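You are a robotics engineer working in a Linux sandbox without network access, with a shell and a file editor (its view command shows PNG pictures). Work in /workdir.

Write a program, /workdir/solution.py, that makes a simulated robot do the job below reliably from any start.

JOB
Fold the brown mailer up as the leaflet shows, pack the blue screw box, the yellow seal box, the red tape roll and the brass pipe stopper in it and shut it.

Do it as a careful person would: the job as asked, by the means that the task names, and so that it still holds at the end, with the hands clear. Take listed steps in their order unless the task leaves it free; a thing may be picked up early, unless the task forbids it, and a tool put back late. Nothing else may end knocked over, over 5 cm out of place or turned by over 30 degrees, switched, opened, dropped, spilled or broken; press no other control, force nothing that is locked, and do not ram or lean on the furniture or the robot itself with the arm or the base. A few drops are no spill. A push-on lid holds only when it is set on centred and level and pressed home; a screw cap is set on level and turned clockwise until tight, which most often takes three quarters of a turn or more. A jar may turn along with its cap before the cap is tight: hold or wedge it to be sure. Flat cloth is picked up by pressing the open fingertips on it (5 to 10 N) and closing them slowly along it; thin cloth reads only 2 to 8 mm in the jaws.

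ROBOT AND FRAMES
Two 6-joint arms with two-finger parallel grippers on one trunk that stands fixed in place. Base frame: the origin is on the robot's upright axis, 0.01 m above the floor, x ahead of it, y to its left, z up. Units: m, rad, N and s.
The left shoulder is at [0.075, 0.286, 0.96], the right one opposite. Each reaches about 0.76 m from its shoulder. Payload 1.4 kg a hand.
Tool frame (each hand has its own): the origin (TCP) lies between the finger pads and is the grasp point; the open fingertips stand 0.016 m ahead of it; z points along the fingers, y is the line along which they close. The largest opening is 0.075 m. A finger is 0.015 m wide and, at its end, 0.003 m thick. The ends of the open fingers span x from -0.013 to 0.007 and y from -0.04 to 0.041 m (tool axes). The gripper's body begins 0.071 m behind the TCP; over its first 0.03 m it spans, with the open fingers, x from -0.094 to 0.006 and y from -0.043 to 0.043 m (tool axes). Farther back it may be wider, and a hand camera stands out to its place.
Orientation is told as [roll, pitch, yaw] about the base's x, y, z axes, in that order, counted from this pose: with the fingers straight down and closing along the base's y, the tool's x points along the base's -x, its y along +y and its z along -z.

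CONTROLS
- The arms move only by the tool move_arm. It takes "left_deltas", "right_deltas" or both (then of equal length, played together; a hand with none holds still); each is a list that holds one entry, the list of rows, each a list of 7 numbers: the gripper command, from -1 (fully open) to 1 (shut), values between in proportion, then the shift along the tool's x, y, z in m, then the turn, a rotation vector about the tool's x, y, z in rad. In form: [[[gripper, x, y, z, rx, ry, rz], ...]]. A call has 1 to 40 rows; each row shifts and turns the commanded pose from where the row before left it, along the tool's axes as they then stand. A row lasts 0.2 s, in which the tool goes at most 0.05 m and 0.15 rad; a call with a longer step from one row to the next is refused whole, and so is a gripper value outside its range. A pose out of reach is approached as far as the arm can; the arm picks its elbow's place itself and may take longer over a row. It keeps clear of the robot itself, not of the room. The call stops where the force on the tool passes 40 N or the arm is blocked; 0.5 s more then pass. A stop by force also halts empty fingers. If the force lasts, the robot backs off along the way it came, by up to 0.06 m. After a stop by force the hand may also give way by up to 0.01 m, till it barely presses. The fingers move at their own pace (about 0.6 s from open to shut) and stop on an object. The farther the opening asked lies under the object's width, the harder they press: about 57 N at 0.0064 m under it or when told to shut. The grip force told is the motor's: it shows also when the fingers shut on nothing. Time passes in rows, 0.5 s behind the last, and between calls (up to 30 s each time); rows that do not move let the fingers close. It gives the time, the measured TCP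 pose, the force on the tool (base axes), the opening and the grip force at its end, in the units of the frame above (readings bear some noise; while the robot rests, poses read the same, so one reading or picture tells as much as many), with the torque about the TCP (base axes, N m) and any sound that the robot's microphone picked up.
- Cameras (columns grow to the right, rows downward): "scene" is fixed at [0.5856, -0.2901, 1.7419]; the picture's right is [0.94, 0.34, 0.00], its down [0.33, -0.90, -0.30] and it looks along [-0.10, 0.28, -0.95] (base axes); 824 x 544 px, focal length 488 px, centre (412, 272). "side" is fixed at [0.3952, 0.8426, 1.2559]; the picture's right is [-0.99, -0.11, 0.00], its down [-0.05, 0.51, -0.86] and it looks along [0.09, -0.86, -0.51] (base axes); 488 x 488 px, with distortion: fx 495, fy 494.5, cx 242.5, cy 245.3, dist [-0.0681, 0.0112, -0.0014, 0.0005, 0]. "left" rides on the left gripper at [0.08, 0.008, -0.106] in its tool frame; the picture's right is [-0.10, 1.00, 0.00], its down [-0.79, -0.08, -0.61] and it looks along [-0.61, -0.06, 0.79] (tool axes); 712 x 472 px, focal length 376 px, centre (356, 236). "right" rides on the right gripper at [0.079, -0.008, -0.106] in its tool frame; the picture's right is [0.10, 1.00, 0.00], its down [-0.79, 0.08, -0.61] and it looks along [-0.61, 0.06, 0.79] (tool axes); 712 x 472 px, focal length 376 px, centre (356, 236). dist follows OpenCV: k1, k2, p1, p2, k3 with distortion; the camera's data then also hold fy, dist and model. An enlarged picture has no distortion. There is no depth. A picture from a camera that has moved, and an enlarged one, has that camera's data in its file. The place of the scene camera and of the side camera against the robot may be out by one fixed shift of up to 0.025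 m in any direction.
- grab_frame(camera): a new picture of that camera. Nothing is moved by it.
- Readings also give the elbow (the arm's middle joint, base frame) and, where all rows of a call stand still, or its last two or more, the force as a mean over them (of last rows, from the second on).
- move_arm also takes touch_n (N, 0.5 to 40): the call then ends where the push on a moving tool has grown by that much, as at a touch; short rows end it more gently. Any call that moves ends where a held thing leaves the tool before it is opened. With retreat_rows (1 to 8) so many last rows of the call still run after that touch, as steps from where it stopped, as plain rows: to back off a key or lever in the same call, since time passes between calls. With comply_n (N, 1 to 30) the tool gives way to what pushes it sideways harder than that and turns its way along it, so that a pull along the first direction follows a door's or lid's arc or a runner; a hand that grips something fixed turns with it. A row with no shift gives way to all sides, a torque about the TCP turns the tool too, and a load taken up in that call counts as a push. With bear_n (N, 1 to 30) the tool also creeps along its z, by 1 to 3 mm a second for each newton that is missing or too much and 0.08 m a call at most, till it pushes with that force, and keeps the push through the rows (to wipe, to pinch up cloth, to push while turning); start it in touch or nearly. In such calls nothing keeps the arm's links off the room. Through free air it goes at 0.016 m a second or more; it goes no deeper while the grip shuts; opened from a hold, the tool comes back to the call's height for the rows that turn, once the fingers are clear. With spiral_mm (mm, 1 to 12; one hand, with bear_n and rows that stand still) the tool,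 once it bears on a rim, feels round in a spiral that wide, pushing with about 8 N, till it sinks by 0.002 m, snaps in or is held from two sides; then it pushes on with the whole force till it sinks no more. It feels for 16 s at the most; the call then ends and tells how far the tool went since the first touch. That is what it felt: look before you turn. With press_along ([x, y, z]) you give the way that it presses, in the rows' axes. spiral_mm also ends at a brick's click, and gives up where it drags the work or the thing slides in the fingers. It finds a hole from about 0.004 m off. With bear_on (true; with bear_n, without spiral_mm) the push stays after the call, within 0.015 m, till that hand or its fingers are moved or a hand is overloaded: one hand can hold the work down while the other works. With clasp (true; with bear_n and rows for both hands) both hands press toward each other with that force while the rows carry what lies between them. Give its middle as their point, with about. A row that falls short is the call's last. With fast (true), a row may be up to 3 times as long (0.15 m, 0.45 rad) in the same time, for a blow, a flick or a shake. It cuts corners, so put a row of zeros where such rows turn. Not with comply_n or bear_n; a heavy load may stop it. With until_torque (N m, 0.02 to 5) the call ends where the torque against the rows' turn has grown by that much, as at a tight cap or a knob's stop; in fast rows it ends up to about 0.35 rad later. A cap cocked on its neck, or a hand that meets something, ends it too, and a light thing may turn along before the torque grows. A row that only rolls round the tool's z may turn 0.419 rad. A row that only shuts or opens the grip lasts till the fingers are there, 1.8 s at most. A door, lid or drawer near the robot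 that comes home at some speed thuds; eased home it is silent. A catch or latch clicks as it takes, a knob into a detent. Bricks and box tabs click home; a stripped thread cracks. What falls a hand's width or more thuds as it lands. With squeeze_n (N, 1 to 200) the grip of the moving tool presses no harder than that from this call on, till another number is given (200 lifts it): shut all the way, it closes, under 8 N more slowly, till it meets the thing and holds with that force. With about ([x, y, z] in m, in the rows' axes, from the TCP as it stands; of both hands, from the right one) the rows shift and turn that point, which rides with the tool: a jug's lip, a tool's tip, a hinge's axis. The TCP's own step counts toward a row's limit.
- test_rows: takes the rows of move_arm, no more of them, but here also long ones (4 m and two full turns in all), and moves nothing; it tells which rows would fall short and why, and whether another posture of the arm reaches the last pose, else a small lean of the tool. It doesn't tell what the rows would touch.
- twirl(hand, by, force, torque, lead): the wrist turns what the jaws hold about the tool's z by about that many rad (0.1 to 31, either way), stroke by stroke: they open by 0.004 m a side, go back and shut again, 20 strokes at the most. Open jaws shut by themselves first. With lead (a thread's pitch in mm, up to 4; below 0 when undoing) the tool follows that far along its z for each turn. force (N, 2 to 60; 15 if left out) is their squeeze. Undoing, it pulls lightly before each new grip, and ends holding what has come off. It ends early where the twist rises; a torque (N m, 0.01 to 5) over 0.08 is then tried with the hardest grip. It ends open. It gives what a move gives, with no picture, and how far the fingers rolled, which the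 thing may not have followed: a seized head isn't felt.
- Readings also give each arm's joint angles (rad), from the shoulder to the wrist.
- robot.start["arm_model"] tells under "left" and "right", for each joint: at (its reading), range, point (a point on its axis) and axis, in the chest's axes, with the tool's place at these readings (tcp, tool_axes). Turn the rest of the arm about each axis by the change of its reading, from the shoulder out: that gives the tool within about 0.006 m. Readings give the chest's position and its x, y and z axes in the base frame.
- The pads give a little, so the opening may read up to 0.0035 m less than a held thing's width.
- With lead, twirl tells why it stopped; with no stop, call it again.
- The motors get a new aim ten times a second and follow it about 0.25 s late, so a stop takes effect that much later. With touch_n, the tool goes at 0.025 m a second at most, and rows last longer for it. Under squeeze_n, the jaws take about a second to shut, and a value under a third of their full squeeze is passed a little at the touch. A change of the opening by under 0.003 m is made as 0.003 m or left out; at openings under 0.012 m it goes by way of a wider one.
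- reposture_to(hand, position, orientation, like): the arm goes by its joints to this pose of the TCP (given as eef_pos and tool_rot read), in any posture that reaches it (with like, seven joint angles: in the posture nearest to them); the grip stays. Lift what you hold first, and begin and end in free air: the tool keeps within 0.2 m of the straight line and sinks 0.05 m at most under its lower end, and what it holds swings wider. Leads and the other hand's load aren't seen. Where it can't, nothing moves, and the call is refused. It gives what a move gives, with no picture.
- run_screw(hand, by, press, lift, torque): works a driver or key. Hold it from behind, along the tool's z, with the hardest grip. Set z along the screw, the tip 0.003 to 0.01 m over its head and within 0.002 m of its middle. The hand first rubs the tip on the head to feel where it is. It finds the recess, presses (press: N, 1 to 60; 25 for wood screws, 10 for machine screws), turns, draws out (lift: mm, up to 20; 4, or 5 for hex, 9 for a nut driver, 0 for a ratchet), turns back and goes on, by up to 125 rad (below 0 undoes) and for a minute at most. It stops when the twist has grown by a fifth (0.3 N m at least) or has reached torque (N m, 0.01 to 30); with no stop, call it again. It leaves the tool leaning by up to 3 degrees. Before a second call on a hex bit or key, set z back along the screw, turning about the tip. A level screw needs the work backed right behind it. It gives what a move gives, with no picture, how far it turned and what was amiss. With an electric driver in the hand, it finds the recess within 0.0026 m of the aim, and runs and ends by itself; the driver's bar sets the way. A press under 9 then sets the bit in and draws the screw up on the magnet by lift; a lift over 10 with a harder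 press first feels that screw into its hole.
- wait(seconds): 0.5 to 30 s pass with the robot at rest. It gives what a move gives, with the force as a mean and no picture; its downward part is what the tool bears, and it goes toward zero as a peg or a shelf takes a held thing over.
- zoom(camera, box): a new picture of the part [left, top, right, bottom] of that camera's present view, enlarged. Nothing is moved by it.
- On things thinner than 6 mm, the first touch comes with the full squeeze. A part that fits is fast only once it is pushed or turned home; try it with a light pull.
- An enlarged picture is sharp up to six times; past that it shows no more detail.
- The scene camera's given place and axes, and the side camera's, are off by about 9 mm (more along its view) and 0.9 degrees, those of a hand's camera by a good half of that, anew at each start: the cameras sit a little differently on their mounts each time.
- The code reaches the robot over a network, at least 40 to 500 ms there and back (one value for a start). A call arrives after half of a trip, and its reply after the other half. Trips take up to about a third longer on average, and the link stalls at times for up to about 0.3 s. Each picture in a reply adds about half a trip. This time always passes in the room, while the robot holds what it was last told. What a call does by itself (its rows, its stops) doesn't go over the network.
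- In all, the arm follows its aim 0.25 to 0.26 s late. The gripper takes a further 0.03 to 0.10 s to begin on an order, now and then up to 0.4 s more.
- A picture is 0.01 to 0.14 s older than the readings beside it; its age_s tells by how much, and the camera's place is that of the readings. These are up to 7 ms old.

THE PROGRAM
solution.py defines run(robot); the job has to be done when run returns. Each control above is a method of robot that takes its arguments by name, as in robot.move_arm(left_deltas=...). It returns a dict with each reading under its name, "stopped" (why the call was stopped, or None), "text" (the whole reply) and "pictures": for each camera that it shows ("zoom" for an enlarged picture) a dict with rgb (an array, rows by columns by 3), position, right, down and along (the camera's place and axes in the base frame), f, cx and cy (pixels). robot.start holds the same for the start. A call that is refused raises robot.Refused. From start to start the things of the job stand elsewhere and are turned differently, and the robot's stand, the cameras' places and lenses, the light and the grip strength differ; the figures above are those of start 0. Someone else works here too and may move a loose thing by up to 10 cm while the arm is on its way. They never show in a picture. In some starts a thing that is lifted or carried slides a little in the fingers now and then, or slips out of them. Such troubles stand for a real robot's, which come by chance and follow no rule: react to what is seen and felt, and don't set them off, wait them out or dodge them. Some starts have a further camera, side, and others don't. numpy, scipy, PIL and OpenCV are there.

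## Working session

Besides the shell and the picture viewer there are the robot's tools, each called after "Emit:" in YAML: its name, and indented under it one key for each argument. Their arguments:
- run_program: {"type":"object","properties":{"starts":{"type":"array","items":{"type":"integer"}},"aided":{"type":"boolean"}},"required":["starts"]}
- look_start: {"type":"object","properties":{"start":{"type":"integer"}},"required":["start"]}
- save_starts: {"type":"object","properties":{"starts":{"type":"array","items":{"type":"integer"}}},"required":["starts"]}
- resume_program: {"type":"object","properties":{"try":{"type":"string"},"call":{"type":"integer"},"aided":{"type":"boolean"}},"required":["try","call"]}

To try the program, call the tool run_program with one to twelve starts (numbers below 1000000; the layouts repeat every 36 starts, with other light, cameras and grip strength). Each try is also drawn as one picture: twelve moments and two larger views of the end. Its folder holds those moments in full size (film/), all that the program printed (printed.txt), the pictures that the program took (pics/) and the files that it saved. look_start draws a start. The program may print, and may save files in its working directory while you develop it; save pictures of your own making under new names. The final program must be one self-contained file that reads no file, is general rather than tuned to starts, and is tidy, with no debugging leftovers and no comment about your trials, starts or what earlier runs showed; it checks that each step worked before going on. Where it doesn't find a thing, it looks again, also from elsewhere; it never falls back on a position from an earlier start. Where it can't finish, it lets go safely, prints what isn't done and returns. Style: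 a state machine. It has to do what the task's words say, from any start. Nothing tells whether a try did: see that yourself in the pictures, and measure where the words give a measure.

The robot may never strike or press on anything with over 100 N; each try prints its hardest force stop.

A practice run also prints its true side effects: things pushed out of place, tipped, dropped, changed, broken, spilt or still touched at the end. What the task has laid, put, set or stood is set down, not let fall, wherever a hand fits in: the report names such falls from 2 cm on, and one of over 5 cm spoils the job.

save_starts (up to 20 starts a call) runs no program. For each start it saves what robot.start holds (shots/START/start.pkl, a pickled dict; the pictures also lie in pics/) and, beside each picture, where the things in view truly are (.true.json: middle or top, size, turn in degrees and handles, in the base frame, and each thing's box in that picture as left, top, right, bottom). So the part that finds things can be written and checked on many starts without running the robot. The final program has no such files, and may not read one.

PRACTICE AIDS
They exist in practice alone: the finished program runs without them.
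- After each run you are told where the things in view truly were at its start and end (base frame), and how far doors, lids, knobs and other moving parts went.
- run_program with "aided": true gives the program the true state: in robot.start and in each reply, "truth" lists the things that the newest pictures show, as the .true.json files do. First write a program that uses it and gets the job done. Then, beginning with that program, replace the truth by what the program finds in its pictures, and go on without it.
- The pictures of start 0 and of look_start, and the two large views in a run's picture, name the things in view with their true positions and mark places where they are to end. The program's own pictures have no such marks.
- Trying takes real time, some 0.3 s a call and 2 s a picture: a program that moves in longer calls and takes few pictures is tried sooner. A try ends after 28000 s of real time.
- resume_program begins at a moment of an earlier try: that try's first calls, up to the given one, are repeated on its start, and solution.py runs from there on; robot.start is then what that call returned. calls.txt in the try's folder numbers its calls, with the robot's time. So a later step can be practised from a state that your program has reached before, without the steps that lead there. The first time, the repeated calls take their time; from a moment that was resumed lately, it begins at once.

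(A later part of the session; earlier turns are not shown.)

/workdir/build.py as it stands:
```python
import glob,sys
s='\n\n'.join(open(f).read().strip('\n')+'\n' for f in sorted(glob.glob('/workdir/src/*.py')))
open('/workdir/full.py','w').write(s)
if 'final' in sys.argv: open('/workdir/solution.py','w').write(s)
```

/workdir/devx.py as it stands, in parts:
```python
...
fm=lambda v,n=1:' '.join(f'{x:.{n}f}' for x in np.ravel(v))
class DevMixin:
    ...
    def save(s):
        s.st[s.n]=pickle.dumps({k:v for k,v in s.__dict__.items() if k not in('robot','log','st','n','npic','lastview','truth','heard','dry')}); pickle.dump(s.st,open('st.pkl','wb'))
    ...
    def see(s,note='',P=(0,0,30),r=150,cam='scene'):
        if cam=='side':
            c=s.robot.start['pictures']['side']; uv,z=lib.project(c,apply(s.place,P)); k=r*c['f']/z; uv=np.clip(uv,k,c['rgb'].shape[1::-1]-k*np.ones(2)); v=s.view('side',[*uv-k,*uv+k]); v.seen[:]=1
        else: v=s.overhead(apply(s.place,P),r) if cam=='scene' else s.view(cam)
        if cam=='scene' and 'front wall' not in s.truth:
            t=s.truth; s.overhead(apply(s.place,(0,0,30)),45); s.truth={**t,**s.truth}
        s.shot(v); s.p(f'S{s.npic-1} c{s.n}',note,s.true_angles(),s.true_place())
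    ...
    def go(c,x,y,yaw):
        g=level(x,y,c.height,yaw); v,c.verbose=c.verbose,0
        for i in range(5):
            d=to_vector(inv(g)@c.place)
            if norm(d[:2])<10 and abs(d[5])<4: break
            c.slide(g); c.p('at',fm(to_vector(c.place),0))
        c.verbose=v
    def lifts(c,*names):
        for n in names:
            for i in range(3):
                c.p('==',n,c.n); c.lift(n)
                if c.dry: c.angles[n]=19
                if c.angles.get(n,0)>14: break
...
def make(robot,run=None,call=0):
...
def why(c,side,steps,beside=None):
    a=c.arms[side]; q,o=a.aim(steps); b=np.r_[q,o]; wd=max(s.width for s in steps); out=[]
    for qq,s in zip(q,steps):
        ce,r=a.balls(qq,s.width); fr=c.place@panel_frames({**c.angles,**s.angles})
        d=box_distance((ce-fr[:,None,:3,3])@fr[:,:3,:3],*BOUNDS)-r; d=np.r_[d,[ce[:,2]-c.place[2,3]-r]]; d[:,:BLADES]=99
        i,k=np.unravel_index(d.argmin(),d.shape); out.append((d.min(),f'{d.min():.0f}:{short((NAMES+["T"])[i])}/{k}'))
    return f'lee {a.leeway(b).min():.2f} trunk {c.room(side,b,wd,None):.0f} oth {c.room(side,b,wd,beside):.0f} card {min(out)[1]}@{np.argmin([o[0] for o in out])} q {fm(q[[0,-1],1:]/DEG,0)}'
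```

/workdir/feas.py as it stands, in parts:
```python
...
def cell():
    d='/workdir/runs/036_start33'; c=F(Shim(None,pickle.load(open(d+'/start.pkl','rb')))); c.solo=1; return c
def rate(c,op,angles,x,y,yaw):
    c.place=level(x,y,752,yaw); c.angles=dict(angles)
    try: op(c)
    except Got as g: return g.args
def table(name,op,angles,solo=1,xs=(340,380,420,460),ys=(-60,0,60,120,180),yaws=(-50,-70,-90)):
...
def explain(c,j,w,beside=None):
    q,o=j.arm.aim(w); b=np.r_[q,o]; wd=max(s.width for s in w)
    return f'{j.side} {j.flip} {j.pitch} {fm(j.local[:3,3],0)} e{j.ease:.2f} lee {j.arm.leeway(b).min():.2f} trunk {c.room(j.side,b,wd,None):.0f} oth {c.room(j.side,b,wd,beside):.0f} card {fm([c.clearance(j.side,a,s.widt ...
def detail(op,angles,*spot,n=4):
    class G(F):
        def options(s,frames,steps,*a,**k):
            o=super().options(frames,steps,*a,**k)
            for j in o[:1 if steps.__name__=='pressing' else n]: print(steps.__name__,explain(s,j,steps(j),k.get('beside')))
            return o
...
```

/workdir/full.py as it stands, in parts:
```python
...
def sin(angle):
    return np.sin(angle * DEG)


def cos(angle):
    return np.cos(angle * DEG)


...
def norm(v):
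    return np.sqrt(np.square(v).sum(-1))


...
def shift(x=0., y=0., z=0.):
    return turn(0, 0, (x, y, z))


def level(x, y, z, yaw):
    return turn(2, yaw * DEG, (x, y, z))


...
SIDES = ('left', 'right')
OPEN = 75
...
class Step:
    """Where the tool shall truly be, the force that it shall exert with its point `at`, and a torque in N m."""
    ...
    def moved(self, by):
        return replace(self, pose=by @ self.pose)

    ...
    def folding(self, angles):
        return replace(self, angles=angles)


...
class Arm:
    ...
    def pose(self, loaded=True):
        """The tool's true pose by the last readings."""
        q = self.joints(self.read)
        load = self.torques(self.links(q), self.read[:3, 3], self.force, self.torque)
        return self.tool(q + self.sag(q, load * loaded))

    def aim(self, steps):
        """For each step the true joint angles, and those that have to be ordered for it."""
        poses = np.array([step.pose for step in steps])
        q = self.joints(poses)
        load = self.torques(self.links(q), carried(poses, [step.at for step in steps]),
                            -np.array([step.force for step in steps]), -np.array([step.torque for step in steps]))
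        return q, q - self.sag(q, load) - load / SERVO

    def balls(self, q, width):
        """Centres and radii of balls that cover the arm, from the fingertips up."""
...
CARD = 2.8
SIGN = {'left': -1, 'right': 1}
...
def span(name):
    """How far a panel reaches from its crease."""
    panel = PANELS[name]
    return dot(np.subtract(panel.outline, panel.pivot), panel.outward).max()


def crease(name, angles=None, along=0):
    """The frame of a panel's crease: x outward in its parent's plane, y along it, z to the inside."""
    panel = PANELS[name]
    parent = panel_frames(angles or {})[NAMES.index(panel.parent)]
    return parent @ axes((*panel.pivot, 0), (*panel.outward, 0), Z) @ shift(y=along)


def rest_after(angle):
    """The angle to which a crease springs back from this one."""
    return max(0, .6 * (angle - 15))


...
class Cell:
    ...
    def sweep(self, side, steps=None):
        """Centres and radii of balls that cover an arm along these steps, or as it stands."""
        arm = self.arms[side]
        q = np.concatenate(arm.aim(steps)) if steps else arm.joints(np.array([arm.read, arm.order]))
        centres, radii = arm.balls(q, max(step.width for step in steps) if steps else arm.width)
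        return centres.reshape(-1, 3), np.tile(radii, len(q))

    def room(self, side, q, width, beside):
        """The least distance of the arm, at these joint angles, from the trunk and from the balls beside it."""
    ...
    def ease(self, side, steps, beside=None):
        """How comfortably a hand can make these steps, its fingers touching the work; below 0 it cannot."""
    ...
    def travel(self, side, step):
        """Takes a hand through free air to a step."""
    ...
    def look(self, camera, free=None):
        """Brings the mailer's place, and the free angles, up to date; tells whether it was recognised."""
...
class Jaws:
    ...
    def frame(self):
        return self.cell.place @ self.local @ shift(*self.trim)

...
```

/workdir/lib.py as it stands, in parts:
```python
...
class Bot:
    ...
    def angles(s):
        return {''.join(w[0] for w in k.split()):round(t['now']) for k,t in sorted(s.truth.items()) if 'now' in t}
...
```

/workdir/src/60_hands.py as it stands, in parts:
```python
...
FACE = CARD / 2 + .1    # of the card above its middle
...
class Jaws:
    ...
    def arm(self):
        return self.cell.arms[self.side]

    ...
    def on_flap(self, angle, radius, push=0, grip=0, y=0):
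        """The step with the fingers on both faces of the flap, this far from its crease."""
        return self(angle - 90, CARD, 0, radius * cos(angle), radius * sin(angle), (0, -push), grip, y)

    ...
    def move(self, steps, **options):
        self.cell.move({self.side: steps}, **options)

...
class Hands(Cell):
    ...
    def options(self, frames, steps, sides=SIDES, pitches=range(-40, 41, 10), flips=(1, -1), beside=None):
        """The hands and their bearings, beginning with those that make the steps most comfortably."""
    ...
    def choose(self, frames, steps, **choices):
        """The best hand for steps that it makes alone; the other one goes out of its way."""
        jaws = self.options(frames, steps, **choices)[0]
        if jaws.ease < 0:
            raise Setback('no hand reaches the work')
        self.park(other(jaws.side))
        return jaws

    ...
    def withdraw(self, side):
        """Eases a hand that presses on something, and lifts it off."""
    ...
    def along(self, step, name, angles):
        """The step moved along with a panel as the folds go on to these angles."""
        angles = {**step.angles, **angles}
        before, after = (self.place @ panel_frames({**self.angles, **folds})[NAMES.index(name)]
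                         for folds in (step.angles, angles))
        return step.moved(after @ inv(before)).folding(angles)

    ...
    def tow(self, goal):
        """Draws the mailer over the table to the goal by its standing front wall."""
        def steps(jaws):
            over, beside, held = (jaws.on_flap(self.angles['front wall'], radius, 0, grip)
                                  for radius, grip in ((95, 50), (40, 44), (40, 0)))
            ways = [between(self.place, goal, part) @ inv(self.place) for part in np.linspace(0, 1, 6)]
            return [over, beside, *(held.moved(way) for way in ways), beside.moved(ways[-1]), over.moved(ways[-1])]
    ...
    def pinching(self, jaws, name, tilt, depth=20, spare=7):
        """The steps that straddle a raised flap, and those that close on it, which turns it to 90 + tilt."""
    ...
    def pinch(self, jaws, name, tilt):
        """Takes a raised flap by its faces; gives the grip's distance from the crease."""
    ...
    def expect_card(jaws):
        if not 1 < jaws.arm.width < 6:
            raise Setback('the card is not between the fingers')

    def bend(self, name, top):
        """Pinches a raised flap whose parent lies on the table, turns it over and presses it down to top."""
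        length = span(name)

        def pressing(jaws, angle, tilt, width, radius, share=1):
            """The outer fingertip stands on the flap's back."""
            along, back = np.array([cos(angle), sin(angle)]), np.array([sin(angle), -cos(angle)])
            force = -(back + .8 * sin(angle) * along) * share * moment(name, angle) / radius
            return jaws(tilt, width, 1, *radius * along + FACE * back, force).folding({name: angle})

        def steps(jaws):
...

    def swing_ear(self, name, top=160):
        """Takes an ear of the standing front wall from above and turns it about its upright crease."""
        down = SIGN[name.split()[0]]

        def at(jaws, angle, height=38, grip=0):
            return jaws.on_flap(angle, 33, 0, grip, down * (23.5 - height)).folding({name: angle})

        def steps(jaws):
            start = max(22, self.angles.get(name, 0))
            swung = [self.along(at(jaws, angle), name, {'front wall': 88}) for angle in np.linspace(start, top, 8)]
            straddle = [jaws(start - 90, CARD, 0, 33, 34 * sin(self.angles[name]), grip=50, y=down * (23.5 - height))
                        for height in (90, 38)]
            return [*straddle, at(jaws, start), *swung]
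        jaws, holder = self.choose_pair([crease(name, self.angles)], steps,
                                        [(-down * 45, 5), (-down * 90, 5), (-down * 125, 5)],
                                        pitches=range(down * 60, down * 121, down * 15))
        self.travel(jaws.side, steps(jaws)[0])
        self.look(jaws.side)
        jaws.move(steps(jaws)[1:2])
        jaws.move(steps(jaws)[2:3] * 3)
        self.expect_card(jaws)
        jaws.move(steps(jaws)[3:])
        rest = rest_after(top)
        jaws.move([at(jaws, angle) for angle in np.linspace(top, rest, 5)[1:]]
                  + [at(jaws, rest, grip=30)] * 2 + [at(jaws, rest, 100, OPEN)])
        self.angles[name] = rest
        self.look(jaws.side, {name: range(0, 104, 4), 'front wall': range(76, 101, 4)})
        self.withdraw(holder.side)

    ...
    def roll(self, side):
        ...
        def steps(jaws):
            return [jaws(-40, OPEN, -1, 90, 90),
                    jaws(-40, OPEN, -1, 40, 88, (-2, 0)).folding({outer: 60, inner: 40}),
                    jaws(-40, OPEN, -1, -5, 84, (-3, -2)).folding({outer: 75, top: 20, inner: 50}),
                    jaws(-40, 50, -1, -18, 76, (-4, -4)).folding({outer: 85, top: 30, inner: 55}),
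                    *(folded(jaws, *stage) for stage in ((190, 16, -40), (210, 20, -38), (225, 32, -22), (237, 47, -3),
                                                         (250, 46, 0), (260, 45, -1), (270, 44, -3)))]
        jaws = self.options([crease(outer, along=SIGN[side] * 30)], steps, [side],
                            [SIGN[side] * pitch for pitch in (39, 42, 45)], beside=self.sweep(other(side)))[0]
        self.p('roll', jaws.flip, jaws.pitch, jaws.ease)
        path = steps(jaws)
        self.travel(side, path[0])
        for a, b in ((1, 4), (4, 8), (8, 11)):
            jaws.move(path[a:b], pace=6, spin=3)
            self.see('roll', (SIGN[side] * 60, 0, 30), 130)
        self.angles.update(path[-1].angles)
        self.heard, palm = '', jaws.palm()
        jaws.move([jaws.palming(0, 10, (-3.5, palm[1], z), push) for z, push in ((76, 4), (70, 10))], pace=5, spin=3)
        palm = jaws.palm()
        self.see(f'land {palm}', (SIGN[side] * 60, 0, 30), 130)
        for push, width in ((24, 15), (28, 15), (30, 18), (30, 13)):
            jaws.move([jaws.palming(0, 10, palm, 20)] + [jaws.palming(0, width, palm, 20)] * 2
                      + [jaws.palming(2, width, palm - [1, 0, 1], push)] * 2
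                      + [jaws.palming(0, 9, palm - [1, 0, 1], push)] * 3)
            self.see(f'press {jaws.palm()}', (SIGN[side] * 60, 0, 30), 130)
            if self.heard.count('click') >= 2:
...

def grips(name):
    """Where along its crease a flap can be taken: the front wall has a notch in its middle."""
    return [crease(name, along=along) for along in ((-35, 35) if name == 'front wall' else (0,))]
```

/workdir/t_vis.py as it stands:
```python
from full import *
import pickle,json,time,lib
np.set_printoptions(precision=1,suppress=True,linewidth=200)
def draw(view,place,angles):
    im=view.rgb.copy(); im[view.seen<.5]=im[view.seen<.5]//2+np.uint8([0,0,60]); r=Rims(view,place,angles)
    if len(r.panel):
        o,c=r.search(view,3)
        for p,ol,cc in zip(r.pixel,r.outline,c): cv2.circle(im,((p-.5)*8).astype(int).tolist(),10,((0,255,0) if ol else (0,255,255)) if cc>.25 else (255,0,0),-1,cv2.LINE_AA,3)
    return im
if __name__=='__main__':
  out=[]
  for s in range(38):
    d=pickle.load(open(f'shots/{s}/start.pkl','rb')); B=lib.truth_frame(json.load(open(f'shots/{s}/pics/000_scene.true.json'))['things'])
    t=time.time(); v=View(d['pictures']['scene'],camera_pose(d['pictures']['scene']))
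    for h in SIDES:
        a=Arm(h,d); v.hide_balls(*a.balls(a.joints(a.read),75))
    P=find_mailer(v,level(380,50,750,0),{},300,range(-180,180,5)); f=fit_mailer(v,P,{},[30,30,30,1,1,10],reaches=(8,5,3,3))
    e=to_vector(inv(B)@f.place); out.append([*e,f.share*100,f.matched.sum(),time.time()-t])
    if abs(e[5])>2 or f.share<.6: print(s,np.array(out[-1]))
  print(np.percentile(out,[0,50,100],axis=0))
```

```bash
cd /workdir && python3 - <<'E'
p='src/60_hands.py'; s=open(p).read()
# bend: optional ironing
a=s.index('        def steps(jaws):\n            straddle, close = self.pinching(jaws, name, tilt)'); b=s.index('    def swing_ear')
s=s[:a]+'''        def onward(jaws, radius):
            path = [jaws.on_flap(angle, radius, 5).folding({name: angle}) for angle in np.linspace(90 + tilt, turned, 10)]
            if turned >= top:
                return path + [jaws.on_flap(angle, radius + out, 0, grip).folding({name: angle}) for angle, out, grip in (
                    (top - 20, 0, 0), (max(85, rest + 15), 0, 0), (90, 0, 30), (90, 0, 60), (90, 45, OPEN))]
            path += [pressing(jaws, *part, radius) for part in np.linspace((turned, turned - 98, 13), (top, 8, 30), 14)]
            return path + [pressing(jaws, angle, 8, width, radius, share) for angle, width, share in
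                           np.linspace((top, 30, 1), (rest, 45, 0), 7)[[0, 0, *range(7)]]] + [jaws(0, OPEN, 0, 0, length + 25)]

        def steps(jaws):
            straddle, close = self.pinching(jaws, name, tilt)
            return straddle + close[-1:] + onward(jaws, length - 18)[::3]
        for turned, tilt in product(np.minimum([150, 140, 130], top), np.maximum([-25, -12, 0], self.angles[name] - 90)):
            if self.options(grips(name), steps)[0].ease > .08:
                break
        jaws = self.choose(grips(name), steps)
        self.p('turned', turned, tilt)
        jaws.move(onward(jaws, self.pinch(jaws, name, tilt)), pace=8)
        self.angles[name] = rest
        self.look(jaws.side, {name: range(16, 112, 4)})

'''+s[b:]
s=s.replace('''presses it down to top."""
        length = span(name)''','''presses it down to top."""
        length, rest = span(name), rest_after(top)''')
s=s.replace('''((190, 16, -40), (210, 20, -38), (225, 32, -22), (237, 47, -3),
                                                         (250, 46, 0), (260, 45, -1), (270, 44, -3)))]''','''((190, 16, -40), (210, 19, -40), (230, 24, -36), (240, 34, -26),
                                                         (250, 42, -14), (260, 44, -7), (270, 45, -3)))]''')
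s=s.replace('''        self.heard, palm = '', jaws.palm()
''','''        for _ in range(4):      # the tabs ride up on the base only while the fingers ease off
            if jaws.arm.width < 12.5:
                break
            jaws.move([jaws(2, jaws.arm.width + 7, 1, FACE + 2, 24)] * 2 + [jaws(-6, 9, 1, FACE, 25, (-3, 0))] * 3)
            self.see('pump', (SIGN[side] * 60, 0, 30), 130)
        palm = jaws.palm()
''')
s=s.replace('''        self.travel(side, path[0])
        for a, b in''','''        self.travel(side, path[0])
        self.heard = ''
        for a, b in''')
a=s.index('\n\ndef grips(')
s=s[:a]+'''
    def fold_wings(self):
        """Takes a wing of the standing lid in each hand, turns both in and draws the lid down till the walls hold them."""
        start = self.angles.get('lid', 0)

        def steps(jaws):
            name, sign = f'{jaws.side} wing', SIGN[jaws.side]
            flat = self.angles.get(name, 0)

            def at(angle, radius=32, grip=0, lid=start):
                step = replace(jaws, pitch=jaws.pitch - sign * max(0, lid - 15)).on_flap(angle, radius, 0, grip, sign * 5)
                return replace(self.along(step.folding({name: angle}), name, {'lid': lid}), force=-5 * Z * (lid > start))
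            return [at(flat, 95, 60), at(flat, 32, 40), *[at(flat)] * 3, *map(at, np.linspace(flat, 96, 9)[1:]),
                    *(at(96, lid=lid) for lid in np.linspace(start, 40, 7)[1:]),
                    *[at(92, 32, 24, 40).back(0, 24)] * 2, at(92, 32, 24, 40).back(55, 24)]
        hands = [self.options([crease(f'{side} wing', self.angles)], steps, [side],
                              [-SIGN[side] * pitch for pitch in (30, 35, 40)])[0] for side in SIDES]
        paths = {jaws.side: steps(jaws) for jaws in hands}
        self.p('wings', [(jaws.flip, jaws.pitch, jaws.ease) for jaws in hands],
               self.ease('right', paths['right'], self.sweep('left', paths['left'])))
        for side in SIDES:
            self.travel(side, paths[side][0])
        self.move({side: path[1:5] for side, path in paths.items()})
        for jaws in hands:
            self.expect_card(jaws)
        self.move({side: path[5:13] for side, path in paths.items()}, pace=8)
        self.see('turned', (0, 0, 80), 160)
        self.move({side: path[13:19] for side, path in paths.items()}, pace=6)
        self.see('drawn', (0, 0, 80), 160)
        self.move({side: path[19:] for side, path in paths.items()})
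        self.angles.update({'left wing': 88, 'right wing': 88, 'lid': 36})

    def shut_lid(self):
        """Folds the tuck in between the open fingers, leads it behind the front wall and presses the lid down."""
        start, folded = self.angles['lid'], self.angles['tuck']

        def on_panel(corner, angle, along):
            return corner + along * np.array([-sin(angle), cos(angle)]) + FACE * np.array([cos(angle), sin(angle)])

        def astride(jaws, lid, tuck, radius):
            corner = hinge + span('lid') * np.array([-sin(lid), cos(lid)])
            front, back = on_panel(corner, lid + tuck, radius), on_panel(corner, lid, -radius)
            return jaws(lid + tuck / 2 - 90, norm(back - front), 1, *back, (0, -1)).folding({'lid': lid, 'tuck': tuck})

        def pressing(jaws, lid, tilt, width, push):
            return jaws(tilt, width, 1, *on_panel(hinge, lid, span('lid') - 28), (0, -push)).folding({'lid': lid, 'tuck': 95})

        def steps(jaws):
            first = astride(jaws, start, folded, 34)
            return [first.back(45, OPEN), first.back(8, OPEN),
                    *(astride(jaws, *stage) for stage in np.linspace((start, folded, 34), (45, 122, 28), 8)),
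                    *(astride(jaws, lid, 122, 28) for lid in np.linspace(50, 71, 5)),
                    pressing(jaws, 71, 28, 48, 2), pressing(jaws, 72, 10, OPEN, 2),
                    *(pressing(jaws, lid, 10, OPEN, 6) for lid in np.linspace(75, 91, 5))]
        hinge = np.array([0, span('back wall')])
        jaws = self.choose([crease('back wall', along=along) for along in (-25, 0, 25)], steps, pitches=range(-20, 21, 10))
        path = steps(jaws)
        self.travel(jaws.side, path[0])
        for a, b in ((1, 10), (10, 15), (15, 17), (17, 22)):
            jaws.move(path[a:b], pace=6, spin=3)
            self.see('shut', (0, 0, 80), 160)
        self.angles.update({'lid': 90, 'tuck': 90})
        self.withdraw(jaws.side)


def grips(name):
    """Where along its crease a flap can be taken: the front wall has a notch in its middle."""
    return [crease(name, along=along) for along in {'front wall': (-35, 35), 'tuck': (-35, 0, 35)}.get(name, [0])]
'''
open(p,'w').write(s)
E
cat > solution.py <<'E'
import sys; sys.path.insert(0,'/workdir')
from devx import *
np.set_printoptions(precision=1,suppress=True)
def run(robot):
    c=make(robot,36,39); c.height=755.2
    for a in c.arms.values(): a.tip=Z*17.2
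    def do(f,*a): c.p('==',c.n,f.__name__,*[x for x in a if isinstance(x,str)]); f(*a)
    try:
        c.go(390,90,-47)
        c.lifts('left inner wall','right inner wall','left back ear','right back ear','front wall','tuck')
        for n,t in (('tuck',108),('left back ear',163),('right back ear',163),('front wall',158)): do(c.bend,n,t)
        c.angles['left front ear']=c.angles['right front ear']=-10
        do(c.raise_back,'left',False); c.angles['back wall']=39
        do(c.tow,level(418,105,c.height,-90))
        for s in SIDES: do(c.swing_ear,s+' front ear'); do(c.clinch_ear,s+' front ear')
        do(c.raise_back,'left',True)
        do(c.raise_side,'right','left'); c.verbose=1
        do(c.roll,'right'); c.verbose=0
        l=c.arms['left']; s=Step(l.pose(),40); c.move({'left':[s,s,s.back(80,40)]})
        do(c.raise_side,'left','right'); c.verbose=1
        do(c.roll,'left')
        for h in SIDES: s=Step(c.arms[h].pose(),30); c.move({h:[s,s,s.back(90,30)]})
        c.p('==',c.n); c.look('left',{'lid':range(-12,20,4),'tuck':range(32,72,4)})
        do(c.fold_wings); c.see('wings',(0,0,80),160)
        do(c.shut_lid); c.see('end')
    except Setback as e: c.p('SETBACK',e); c.see()
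    c.save()
E
python3 build.py; python3 dry.py
```

```text
slide 1 0.28692333470807146 (array([-60., 175.]), 0) (array([ 50., -90.]), 20)
at 390 90 755 -0 0 -47
== left inner wall 46
choose left 1 10 -165 0 0 ease 0.11
== right inner wall 55
choose right -1 20 165 0 0 ease 0.54
== left back ear 64
choose left -1 -20 -90 80 0 ease 0.09
== right back ear 74
choose left 1 10 90 80 0 ease 0.28
== front wall 80
choose left -1 0 -35 -56 0 ease 0.34
== tuck 88
choose left 1 -10 -35 231 0 ease 0.37
== 96 bend tuck
choose left 1 -40 -35 231 0 ease 0.10
turned 108 -25
== 101 bend left back ear
choose right 1 -40 -90 80 0 ease 0.16
turned 150 -12
== 108 bend right back ear
choose right -1 40 90 80 0 ease 0.16
turned 150 -25
== 114 bend front wall
choose left -1 40 35 -56 0 ease 0.11
turned 150 -25
== 121 raise_back left
choose left 1 39 -90 80 0 ease 0.14
== 126 tow
choose left -1 0 -35 -56 0 ease 0.51
== 130 swing_ear left front ear
pair left 1 -90 -90 -58 23 ease 0.65 | right -1 40 125 5 0 ease 0.21 |
== 140 clinch_ear left front ear
pair left -1 15 0 -56 0 ease 0.69 | right 1 0 125 5 0 ease 0.20 |
== 148 swing_ear right front ear
pair right -1 105 90 -58 23 ease 0.06 | left -1 -20 -125 5 0 ease 0.23 |
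== 158 clinch_ear right front ear
pair right 1 -25 0 -56 0 ease 0.71 | left -1 0 -125 5 0 ease 0.20 |
== 166 raise_back left
choose left 1 43 -90 75 15 ease 0.16
== 172 raise_side right left
raise -1 40 0.21736648052933638
== 178 roll right
roll -1 45 0.1563166272174117
== 186 raise_side left right
raise 1 -40 0.1677420437460057
== 192 roll left
roll 1 -45 0.1563166272174154
== 201
== 201 fold_wings
wings [(1, 35, np.float64(0.015206350791553216)), (-1, -30, np.float64(0.03253536265132387))] -0.1152275590724984
== 207 shut_lid
SETBACK no hand reaches the work
dry ok 207 11
```

```bash
cd /workdir && cat > t_lid.py <<'E'
from feas import *
B={f'{s} {n}':90 for s in SIDES for n in('back ear','front ear','outer wall','wall top','inner wall')}|{'front wall':88,'back wall':89,'tuck':56}
W=B|{'left wing':88,'right wing':88,'lid':36}
E
python3 - <<'E'
from t_lid import *
detail(lambda c:c.fold_wings(),B,418,105,-90,n=2)
detail(lambda c:c.fold_wings(),B,430,0,-90,n=2)
detail(lambda c:c.shut_lid(),W,418,105,-90,n=3)
table('shut',lambda c:c.shut_lid(),W,xs=(340,370,400,430),ys=(0,60,120,180),yaws=(-70,-90,-110))
E
```

```text
steps left 1 35 -82 59 130 e0.01 lee 0.01 trunk 4 oth 4 card 89 39 31 31 31 31 31 31 31 26 18 13 11 11 11 7 3 4 8 9 9 53 q 46 67 87 38 -114 -10 170 -43 128 19
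steps left 1 40 -82 59 130 e0.02 lee 0.08 trunk 3 oth 3 card 85 38 30 30 30 30 30 30 30 21 13 9 7 7 7 4 3 7 2 3 3 50 q 44 69 83 42 -110 -15 165 -28 125 21
steps right -1 -30 82 59 130 e0.04 lee 0.40 trunk 6 oth 6 card 92 41 33 33 33 33 33 33 33 31 23 19 16 16 16 11 6 3 5 5 5 40 q 34 90 36 32 -67 25 129 -24 155 39
steps right -1 -35 82 59 130 e0.02 lee 0.48 trunk 4 oth 4 card 89 39 31 31 31 31 31 31 31 26 18 13 11 11 11 7 3 4 8 9 9 53 q 34 87 41 37 -67 23 125 -11 150 44
steps left 1 35 -82 59 130 e0.06 lee 0.41 trunk 16 oth 16 card 89 39 31 31 31 31 31 31 31 26 18 13 11 11 11 7 3 4 8 9 9 53 q 40 78 64 35 -91 8 149 -32 142 31
steps left 1 30 -82 59 130 e0.05 lee 0.39 trunk 18 oth 18 card 92 41 33 33 33 33 33 33 33 31 23 19 16 16 16 11 6 3 5 5 5 40 q 41 78 66 30 -94 13 153 -47 146 26
steps right -1 -35 82 59 130 e0.06 lee 0.41 trunk 16 oth 16 card 89 39 31 31 31 31 31 31 31 26 18 13 11 11 11 7 3 4 8 9 9 53 q 40 78 64 35 -91 8 149 -32 142 31
steps right -1 -30 82 59 130 e0.05 lee 0.39 trunk 18 oth 18 card 92 41 33 33 33 33 33 33 33 31 23 19 16 16 16 11 6 3 5 5 5 40 q 41 78 66 30 -94 13 153 -47 146 26
steps left -1 -20 25 56 0 e-1.19 lee -0.20 trunk 96 oth 96 card 75 38 31 29 27 26 25 24 22 20 20 20 20 20 21 27 34 34 35 36 36 36 q 49 53 99 65 103 15 133 15 76 114
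steps left -1 -20 0 56 0 e-1.20 lee -0.20 trunk 97 oth 97 card 82 47 40 38 36 35 34 31 29 28 28 28 28 28 28 34 40 41 42 42 42 38 q 47 56 99 66 100 14 135 15 74 109
steps left -1 -20 -25 56 0 e-1.21 lee -0.22 trunk 98 oth 98 card 86 53 43 42 40 37 35 33 31 29 29 29 30 30 30 36 44 45 45 46 47 46 q 47 57 100 67 97 13 136 17 73 104
shut | cols y (0, 60, 120, 180) x yaws (-70, -90, -110)
340 l20 l20 l19 l12 |   .   . l02   . | r20 r16 r10   . |
370 l19 l17 l11 l05 |   .   .   .   . | r19 r17   .   . |
400 l08 l07 l02   . |   .   .   .   . | r08   .   .   . |
430   .   .   .   . |   .   .   .   . |   .   .   .   . |
```

```bash
cd /workdir && python3 - <<'E'
p='src/60_hands.py'; s=open(p).read()
a=s.index("            front, back = on_panel"); b=s.index("        def pressing(jaws, lid")
s=s[:a]+'''            tilt = max(0, lid + tuck / 2 - 97)
            width = (radius * sin(tuck) + CARD) / cos(lid - tilt) + max(0, 100 - tuck) / 3
            return jaws(tilt, width, -1, *on_panel(corner, lid + tuck, radius), (0, -2)).folding({'lid': lid, 'tuck': tuck})

'''+s[b:]
s=s.replace("return [first.back(45, OPEN), first.back(8, OPEN),","return [first.back(30, first.width),")
s=s.replace("((1, 10), (10, 15), (15, 17), (17, 22))","((1, 9), (9, 14), (14, 16), (16, 21))")
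open(p,'w').write(s)
p='feas.py'; s=open(p).read()
s=s.replace("print(steps.__name__,explain(s,j,steps(j),k.get('beside')))","print(steps.__name__,j.side,j.flip,j.pitch,fm(j.local[:3,3],0),why(s,j.side,steps(j),k.get('beside')))")
open(p,'w').write(s)
E
python3 build.py; python3 - <<'E'
from t_lid import *
for sp in ((430,60,-90),(450,60,-90),(440,105,-80)): detail(lambda c:c.fold_wings(),B,*sp,n=2)
table('shut',lambda c:c.shut_lid(),W,xs=(400,430,450,470),ys=(0,60,120,180),yaws=(-70,-80,-90))
detail(lambda c:c.shut_lid(),W,440,105,-90,n=3)
E
```

```text
steps left 1 35 -82 59 130 lee 0.17 trunk 16 oth 16 card 3:tf/19@16 q 44 70 78 36 -105 -0 161 -40 134 24
steps left 1 30 -82 59 130 lee 0.10 trunk 18 oth 18 card 3:tf/19@17 q 47 68 82 32 -109 7 165 -58 138 20
steps right -1 -35 82 59 130 lee 0.54 trunk 16 oth 16 card 3:tf/18@16 q 37 82 51 36 -77 17 136 -22 147 37
steps right -1 -30 82 59 130 lee 0.47 trunk 18 oth 18 card 3:tf/18@17 q 38 84 49 30 -79 20 139 -35 151 32
steps left 1 35 -82 59 130 lee 0.10 trunk 36 oth 36 card 3:tf/19@16 q 50 61 82 36 -104 3 158 -43 131 21
steps left 1 40 -82 59 130 lee 0.15 trunk 35 oth 35 card 2:tf/17@18 q 48 62 79 41 -100 -1 154 -29 128 24
steps right -1 -35 82 59 130 lee 0.58 trunk 36 oth 36 card 3:tf/18@16 q 42 74 55 35 -78 18 134 -25 144 33
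steps right -1 -30 82 59 130 lee 0.49 trunk 38 oth 38 card 3:tf/18@17 q 43 76 53 30 -79 22 138 -38 148 29
steps left 1 35 -82 59 130 lee 0.25 trunk 16 oth 16 card 3:tf/19@16 q 36 84 70 36 -101 -2 161 -32 142 31
steps left 1 30 -82 59 130 lee 0.18 trunk 18 oth 18 card 3:tf/19@17 q 39 83 73 31 -106 5 164 -49 147 27
steps right -1 -35 82 59 130 lee 0.19 trunk 42 oth 42 card 3:tf/18@16 q 61 40 76 35 -84 21 133 -33 136 24
steps right -1 -30 82 59 130 lee 0.23 trunk 44 oth 44 card 3:tf/18@17 q 61 42 75 30 -86 24 137 -46 139 20
shut | cols y (0, 60, 120, 180) x yaws (-70, -80, -90)
400 l29 l36 l22 l26 | l27 l33 l23 l27 | l24 l30 l23 l28 |
430 l21 l30 l34 l22 | l43 l28 l32 l23 | l35 l24 l28 l27 |
450 l45 l25 l31 l32 | l38 l22 l28 l19 | l29 l19 l24 l24 |
470 l39 l19 l26 l29 | l32 l37 l23 l25 | l22 l27 l24 l20 |
steps left 1 -10 -25 56 0 lee 0.25 trunk 113 oth 113 card 44:tf/17@8 q 29 73 73 81 -64 20 117 29 87 -58
steps left 1 -10 0 56 0 lee 0.24 trunk 111 oth 111 card 44:tf/17@8 q 32 69 74 81 -61 23 114 30 88 -55
steps left 1 -10 25 56 0 lee 0.21 trunk 109 oth 109 card 44:tf/17@8 q 35 64 76 82 -58 25 109 31 88 -52
```

```bash
cd /workdir && sed -i "s/        c.p('==',c.n); c.look('left',{'lid'/        do(c.tow,level(450,60,c.height,-90)); c.see()\n        c.p('==',c.n); c.look('left',{'lid'/" solution.py && python3 dry.py | tail -8
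```

```text
choose left -1 -10 35 -56 0 ease 0.24
== 206
== 206 fold_wings
wings [(1, 35, np.float64(0.05663674757223053)), (-1, -35, np.float64(0.0566367475722344))] -0.10171548047654463
== 212 shut_lid
choose left 1 -20 -25 56 0 ease 0.32
SETBACK the left arm finds no free way
dry ok 213 12
```

```bash
cd /workdir && python3 - <<'E'
p='src/60_hands.py'; s=open(p).read()
s=s.replace('''            return [at(flat, 95, 60),''','''            last = at(92, lid=40)
            return [at(flat, 95, 60),''')
s=s.replace('''*[at(92, 32, 24, 40).back(0, 24)] * 2, at(92, 32, 24, 40).back(55, 24)]''','''*(last.back(far, 20) for far in (0, 0, 36)),
                    last.back(36, 20).moved(shift(*self.place[:3, :3] @ [sign * 70, 0, 0]))]''')
s=s.replace("self.ease('right', paths['right'], self.sweep('left', paths['left'])))","min(self.room('right',self.arms['right'].aim([b])[1],b.width,self.sweep('left', [a])) for a, b in zip(*paths.values())))")
open(p,'w').write(s)
E
python3 build.py; python3 dry.py | tail -5
```

```text
== 206 fold_wings
wings [(1, 35, np.float64(0.05663674757223053)), (-1, -35, np.float64(0.0566367475722344))] -15.257322071481696
== 212 shut_lid
choose left 1 -20 -25 56 0 ease 0.32
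dry ok 219 12
```

```bash
cd /workdir && python3 - <<'E'
from t_lid import *
import inspect
class G(F):
    def p(s,*a):
        P=inspect.stack()[1].frame.f_locals['paths']
        for a,b in zip(P['left'],P['right']):
            (c1,r1),(c2,r2)=[s.arms[h].balls(s.arms[h].aim([t])[0][0],t.width) for h,t in zip(SIDES,(a,b))]
            d=cdist(c1,c2)-r1[:,None]-r2; i,k=np.unravel_index(d.argmin(),d.shape); print(f'{d.min():.0f}',i,k,len(r1),fm(c1[i],0),'|',fm(c2[k],0))
        raise Got(0,0)
c=cell(); c.__class__=G; rate(c,lambda c:c.fold_wings(),B,450,60,-90)
E
```

```text
363 0 1 71 540 245 889 | 540 -125 889
237 0 1 71 530 182 889 | 530 -62 889
237 0 1 71 510 182 890 | 510 -62 890
237 0 1 71 510 182 890 | 510 -62 890
237 0 1 71 510 182 890 | 510 -62 890
235 1 0 71 500 181 890 | 500 -61 890
226 43 42 71 457 185 1013 | 457 -65 1013
202 43 42 71 449 173 1013 | 449 -53 1013
174 43 42 71 444 159 1013 | 444 -39 1013
146 43 42 71 442 145 1013 | 442 -25 1013
117 43 42 71 443 131 1013 | 443 -11 1013
73 55 55 71 399 136 1099 | 395 -1 1095
-8 55 55 71 401 96 1094 | 398 40 1087
-3 55 55 71 370 98 1081 | 368 38 1074
4 55 55 71 341 102 1064 | 339 33 1058
9 55 55 71 328 104 1055 | 327 31 1049
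12 55 55 71 321 105 1048 | 320 30 1042
16 55 55 71 315 107 1040 | 314 28 1034
20 55 55 71 310 109 1032 | 309 26 1026
36 55 55 71 309 117 1032 | 308 17 1027
36 55 55 71 309 117 1032 | 308 17 1027
26 55 55 71 275 113 1044 | 273 23 1038
185 55 55 71 276 193 1047 | 275 -56 1042
```

```bash
cd /workdir && sed -i "s/np.linspace(flat, 96, 9)/np.linspace(flat, 90, 9)/; s/at(96, lid=lid)/at(90, lid=lid)/; s/last = at(92, lid=40)/last = at(90, lid=40)/" src/60_hands.py && python3 build.py && python3 dry.py | tail -4
```

```text
wings [(1, 35, np.float64(0.06658255015606201)), (-1, -35, np.float64(0.06658255015605785))] 26.02953334189212
== 212 shut_lid
choose left 1 -20 -25 56 0 ease 0.32
dry ok 219 12
```

Emit:
resume_program:
  try: "036_start33"
  call: 39
  aided: true

```text
start 33: the program ran to its end; ended at 633 s after 213 calls; force stops 1, the hardest at 62 N; side effects: order box right side is still touched; order box right inner is still touched; order box front is still touched; order box right roll is still touched; picture: runs/060_start33/film.png
truly, at the start (base frame, m): brown mailer middle [0.355, 0.037, 0.753], turned -67.0 degrees; blue screw box middle [0.567, -0.235, 0.764], turned 122.0 degrees; brown mailer inside top [0.359, 0.039, 0.755], turned -67.0 degrees; yellow seal box middle [0.546, -0.317, 0.764], turned 122.0 degrees; red tape roll middle [0.655, -0.261, 0.764], turned 118.0 degrees; brass pipe stopper middle [0.627, -0.192, 0.766], turned 118.0 degrees; brown mailer front wall middle [0.274, 0.002, 0.753], turned to 0.0 degrees (shut 90.0, open 0.0); brown mailer left front ear middle [0.23, 0.109, 0.753], turned to -0.0 degrees (shut 90.0, open 0.0); brown mailer left outer wall middle [0.306, 0.153, 0.753],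 turned to -0.0 degrees (shut 90.0, open 0.0); brown mailer left wall top middle [0.292, 0.186, 0.753], turned to 0.0 degrees (shut 90.0, open 0.0); brown mailer right front ear middle [0.32, -0.103, 0.753], turned to -0.0 degrees (shut 90.0, open 0.0); brown mailer back wall middle [0.438, 0.072, 0.753], turned to -0.0 degrees (shut 90.0, open 0.0); brown mailer left inner wall middle [0.279, 0.219, 0.753], turned to 0.0 degrees (shut 90.0, open 0.0); brown mailer left back ear middle [0.391, 0.177, 0.753], turned to 0.0 degrees (shut 90.0, open 0.0); brown mailer right outer wall middle [0.405, -0.079, 0.753], turned to -0.0 degrees (shut 90.0, open 0.0); brown mailer right inner wall middle [0.432, -0.145, 0.753], turned to 0.0 degrees (shut 90.0, open 0.0)
truly, at the end (base frame, m): brown mailer middle [0.43, 0.107, 0.754], turned -87.0 degrees; blue screw box middle [0.567, -0.235, 0.764], turned 122.0 degrees; brown mailer inside top [0.434, 0.107, 0.755], turned -87.0 degrees; yellow seal box middle [0.546, -0.317, 0.764], turned 122.0 degrees; red tape roll middle [0.655, -0.261, 0.764], turned 118.0 degrees; brass pipe stopper middle [0.627, -0.192, 0.766], turned 118.0 degrees; brown mailer right outer wall middle [0.435, 0.014, 0.786], turned to 90.0 degrees (shut 90.0, open 0.0); brown mailer right inner wall middle [0.435, 0.021, 0.786], turned to 89.4 degrees (shut 90.0, open 0.0); brown mailer left front ear middle [0.392, 0.196, 0.786], turned to 88.7 degrees (shut 90.0, open 0.0); brown mailer right back ear middle [0.466, 0.019, 0.784], turned to 89.6 degrees (shut 90.0, open 0.0); brown mailer right front ear middle [0.402, 0.015, 0.786], turned to 89.6 degrees (shut 90.0, open 0.0); brown mailer left outer wall middle [0.423, 0.233, 0.754], turned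 to 0.3 degrees (shut 90.0, open 0.0); brown mailer right wall top middle [0.435, 0.018, 0.819], turned to 91.1 degrees (shut 90.0, open 0.0); brown mailer left back ear middle [0.456, 0.199, 0.784], turned to 88.4 degrees (shut 90.0, open 0.0); brown mailer left wall top middle [0.421, 0.269, 0.754], turned to 0.3 degrees (shut 90.0, open 0.0); brown mailer left inner wall middle [0.42, 0.301, 0.767], turned to 23.2 degrees (shut 90.0, open 0.0)
truly, parts that move: brown mailer front wall turns from 90 (shut) to 0 (open) degrees: 0 at the start, 0 to 146.3 on the way, 83.9 at the end; brown mailer left front ear turns from 90 (shut) to 0 (open) degrees: -0 at the start, -22.2 to 172 on the way, 88.7 at the end; brown mailer left outer wall turns from 90 (shut) to 0 (open) degrees: -0 at the start, -0.1 to 1.4 on the way, 0.3 at the end; brown mailer left wall top turns from 90 (shut) to 0 (open) degrees: 0 at the start, 0 to 0.5 on the way, 0.3 at the end; brown mailer right front ear turns from 90 (shut) to 0 (open) degrees: -0 at the start, -22.2 to 172 on the way, 89.6 at the end; brown mailer back wall turns from 90 (shut) to 0 (open) degrees: -0 at the start, -0.2 to 89.6 on the way, 89.6 at the end; brown mailer left inner wall turns from 90 (shut) to 0 (open) degrees: 0 at the start, 0 to 53.1 on the way, 23.2 at the end; brown mailer left back ear turns from 90 (shut) to 0 (open) degrees: 0 at the start, 0 to 152.1 on the way, 88.4 at the end
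```

```bash
cd /workdir; ./lg 150| grep -v "land in\|choose_pair"
```

```text
slide 1 0.28692333470807146 (array([-60., 175.]), 0) (array([ 50., -90.]), 20)
V0 c49 0.96/136 d 2 -10 -2 -4 | 
at 384 81 753 -0 0 -51
slide 1 0.28692333470807146 (array([-60., 175.]), 0) (array([ 50., -90.]), 0)
V1 c60 0.96/143 d -0 0 -2 -0 | 
at 390 90 753 -0 0 -47
== left inner wall 60
choose left 1 10 -165 0 0 ease 0.11
V2 c63 0.91/124 d 0 -3 0 -0 | 
V3 c70 0.86/134 d -1 1 -0 0 liw=25/56 | liw24
== right inner wall 70
choose right -1 20 165 0 0 ease 0.53
V4 c73 0.84/211 d 6 -0 -1 -0 | 
V5 c80 0.85/199 d 2 1 2 0 riw=24/43 | riw24
== left back ear 80
choose left -1 -20 -90 80 0 ease 0.07
V6 c84 0.88/101 d -4 -2 1 -0 | liw24
V7 c91 0.89/109 d 0 2 1 1 lbe=17/31 | lbe16 liw24
== right back ear 91
choose left 1 10 90 80 0 ease 0.25
V8 c93 0.75/121 d 2 -2 -1 -0 | riw24
V9 c100 0.81/145 d -5 -0 0 -0 rbe=23/30 | rbe22 riw24
== front wall 100
choose left -1 0 -35 -56 0 ease 0.32
V10 c102 0.92/132 d -2 -2 1 0 | lbe16 liw24
V11 c109 0.86/129 d -1 -0 1 0 fw=21/52 | fw22 lbe16 liw24
== tuck 109
choose left 1 -10 -35 231 0 ease 0.43
V12 c111 0.74/119 d 0 2 -4 -0 | lbe16 rbe22
V13 c118 0.86/152 d -0 -0 -1 0 tf=21/66 | lbe16 rbe22 tf21
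== 118 bend tuck
choose left 1 -40 -35 231 0 ease 0.23
turned 108 -25.0
  c119 travel err -1.8 -0.1 -3.7 -0.4 -0.1 0.2
V14 c124 0.76/185 d 5 -9 1 1 tf=52/33 | lbe16 rbe22 tf50
== 124 bend left back ear
choose right 1 -40 -90 80 0 ease 0.14
turned 150 -25.0
V15 c132 0.81/198 d 23 -3 3 1 lbe=94/26 | fw22 lbe92 liw23 tf50
== 132 bend right back ear
choose right -1 40 90 80 0 ease 0.10
turned 150 -25.0
V16 c139 0.86/219 d -18 3 -0 -0 rbe=90/25 | fw22 lbe92 rbe88 riw24
== 139 bend front wall
choose left -1 40 35 -56 0 ease 0.10
turned 150 -25.0
V17 c147 0.74/137 d -12 31 1 2 fw=84/28 | fw84 lbe92 lfe-8 rbe88 rfe-8 riw24
== 147 raise_back left
choose left 1 39 -90 80 0 ease 0.16
S18 c152 up bw89 fw83 lbe88 lfe-8 liw23 rbe88 @6 10 -2 y2 t0
V19 c154 0.78/190 d -0 8 -2 1 bw=37/22 | bw38 fw83 lbe89 lfe-8 liw23 tf50
== 154 tow
choose left -1 0 -35 -56 0 ease 0.54
== 158 swing_ear left front ear
pair left 1 -90 -90 -59 23 ease 0.66 | right -1 40 125 5 0 ease 0.21 |
V20 c165 0.59/138 d -1 0 -2 1 | fw83 lfe-8 liw23 rbe88 rfe-8 riw24
V21 c170 0.72/337 d 1 2 0 0 lfe=83/16 fw=86/95 | fw84 lbe89 lfe82 rbe88 rfe-8 riw24
== 171 clinch_ear left front ear
pair left -1 15 0 -56 0 ease 0.70 | right 1 0 125 5 0 ease 0.20 |
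S22 c179 clinched fw90 lbe89 lfe172 rbe89 rfe-8 riw24 @0 9 0 y0 t0
S23 c181 after fw84 lfe90 liw23 rbe89 rfe-8 riw24 @0 9 -1 y0 t0
== 182 swing_ear right front ear
pair right -1 90 90 -58 23 ease 0.22 | left 1 -40 -125 5 0 ease 0.11 |
V24 c189 0.66/172 d 2 0 1 1 | fw84 lbe89 lfe90 liw23 rfe-8 riw24
V25 c194 0.71/353 d -1 0 0 -1 rfe=83/13 fw=87/98 | fw84 lbe89 lfe90 liw23 rbe88 rfe83
== 195 clinch_ear right front ear
pair right 1 -25 0 -56 0 ease 0.70 | left -1 0 -125 5 0 ease 0.26 |
S26 c204 clinched fw90 lbe89 lfe90 liw23 rbe88 rfe172 @0 8 -2 y-0 t0
S27 c207 after lbe89 lfe90 liw23 rbe88 rfe90 riw24 @0 8 -2 y-0 t0
== 208 raise_back left
choose left 1 43 -90 75 14 ease 0.17
S28 c214 up bw89 fw84 lbe89 lfe90 liw23 tf49 @1 10 -2 y1 t0
== 215 raise_side right left
raise -1 40 0.10920009900012281
S29 c222 raised lbe90 lfe90 rfe90 riw11 row90 rwt-2 @-1 9 1 y1 t1
V30 c224 0.75/213 d -1 -1 -0 0 row=44/21 riw=26/31 | bw90 fw84 lbe89 lfe90 liw23 riw26
== 224 roll right
roll -1 45 0.1563166272174138
 c226 roll in -18.7 -4.5 80.4 out 19.4 47.8 a-40.5 w50.2 F 1 0 3
S31 c228 roll lbe89 lfe90 rbe96 rfe92 riw49 row90 rwt20 @-1 10 -2 y1 t0
  c229 STOP stopped in row 9 (right hand): the held thing left the tool; the commanded pose is now the measured one
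 c230 roll in -28.7 2.4 47.2 out -3.0 33.9 a-27.3 w28.9 F 3 2 6
S32 c232 roll lbe88 lfe89 rbe90 rfe90 riw54 row90 rwt89 @-3 10 -2 y2 t0
 c233 roll in -22.7 2.1 34.0 out -3.8 31.9 a-6.3 w19.0 F 9 -5 13
S33 c235 roll lbe89 lfe89 rbe90 rfe90 riw70 row90 rwt93 @-3 10 -2 y2 t0
 c236 roll in -15.6 -3.1 28.2 out -3.2 26.7 a-6.5 w12.5 F -0 1 0
S34 c238 pump lbe89 lfe89 rbe90 rfe90 riw105 row90 rwt70 @-3 10 -2 y2 t0
 c239 roll in -14.4 -6.2 26.4 out -3.4 25.4 a-5.2 w11.0 F -3 3 -1
S35 c241 pump lbe89 lfe89 rbe90 rfe90 riw108 row90 rwt71 @-3 10 -2 y1 t0
  c242 STOP stopped in row 5 (right hand): the held thing left the tool; the commanded pose is now the measured one
 c243 roll in -9.5 -3.1 25.2 out -0.8 25.3 a0.4 w8.7 F 3 -9 25
S36 c245 land [ -5.1 -68.5  77.2] lbe89 lfe89 rbe90 rfe90 riw102 row90 rwt78 @-1 11 -2 y1 t0
  c246 heard click, click
 c246 roll in -13.9 -13.9 13.2 out -4.8 13.1 a-0.7 w9.1 F -2 2 25
S37 c248 press [ -6.9 -75.6  69.3] lbe88 lfe89 rbe90 rfe90 riw89 row90 rwt91 @-1 11 -2 y1 t0
 c249 roll in -10.3 -13.7 12.0 out -1.6 11.9 a-0.3 w8.7 F 1 0 10
  c250 STOP stopped in row 2 (left hand): the force on the tool passed its limit at 62 N (the readings are from after the 
SETBACK stopped in row 2 (left hand): the force on the tool passed its limit at 62 N (the readings are from after the stop); the commanded pose is now
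S38 c252  lbe88 lfe89 liw23 rbe90 rfe90 riw89 row90 rwt91 @-1 10 -1 y1 t0
```

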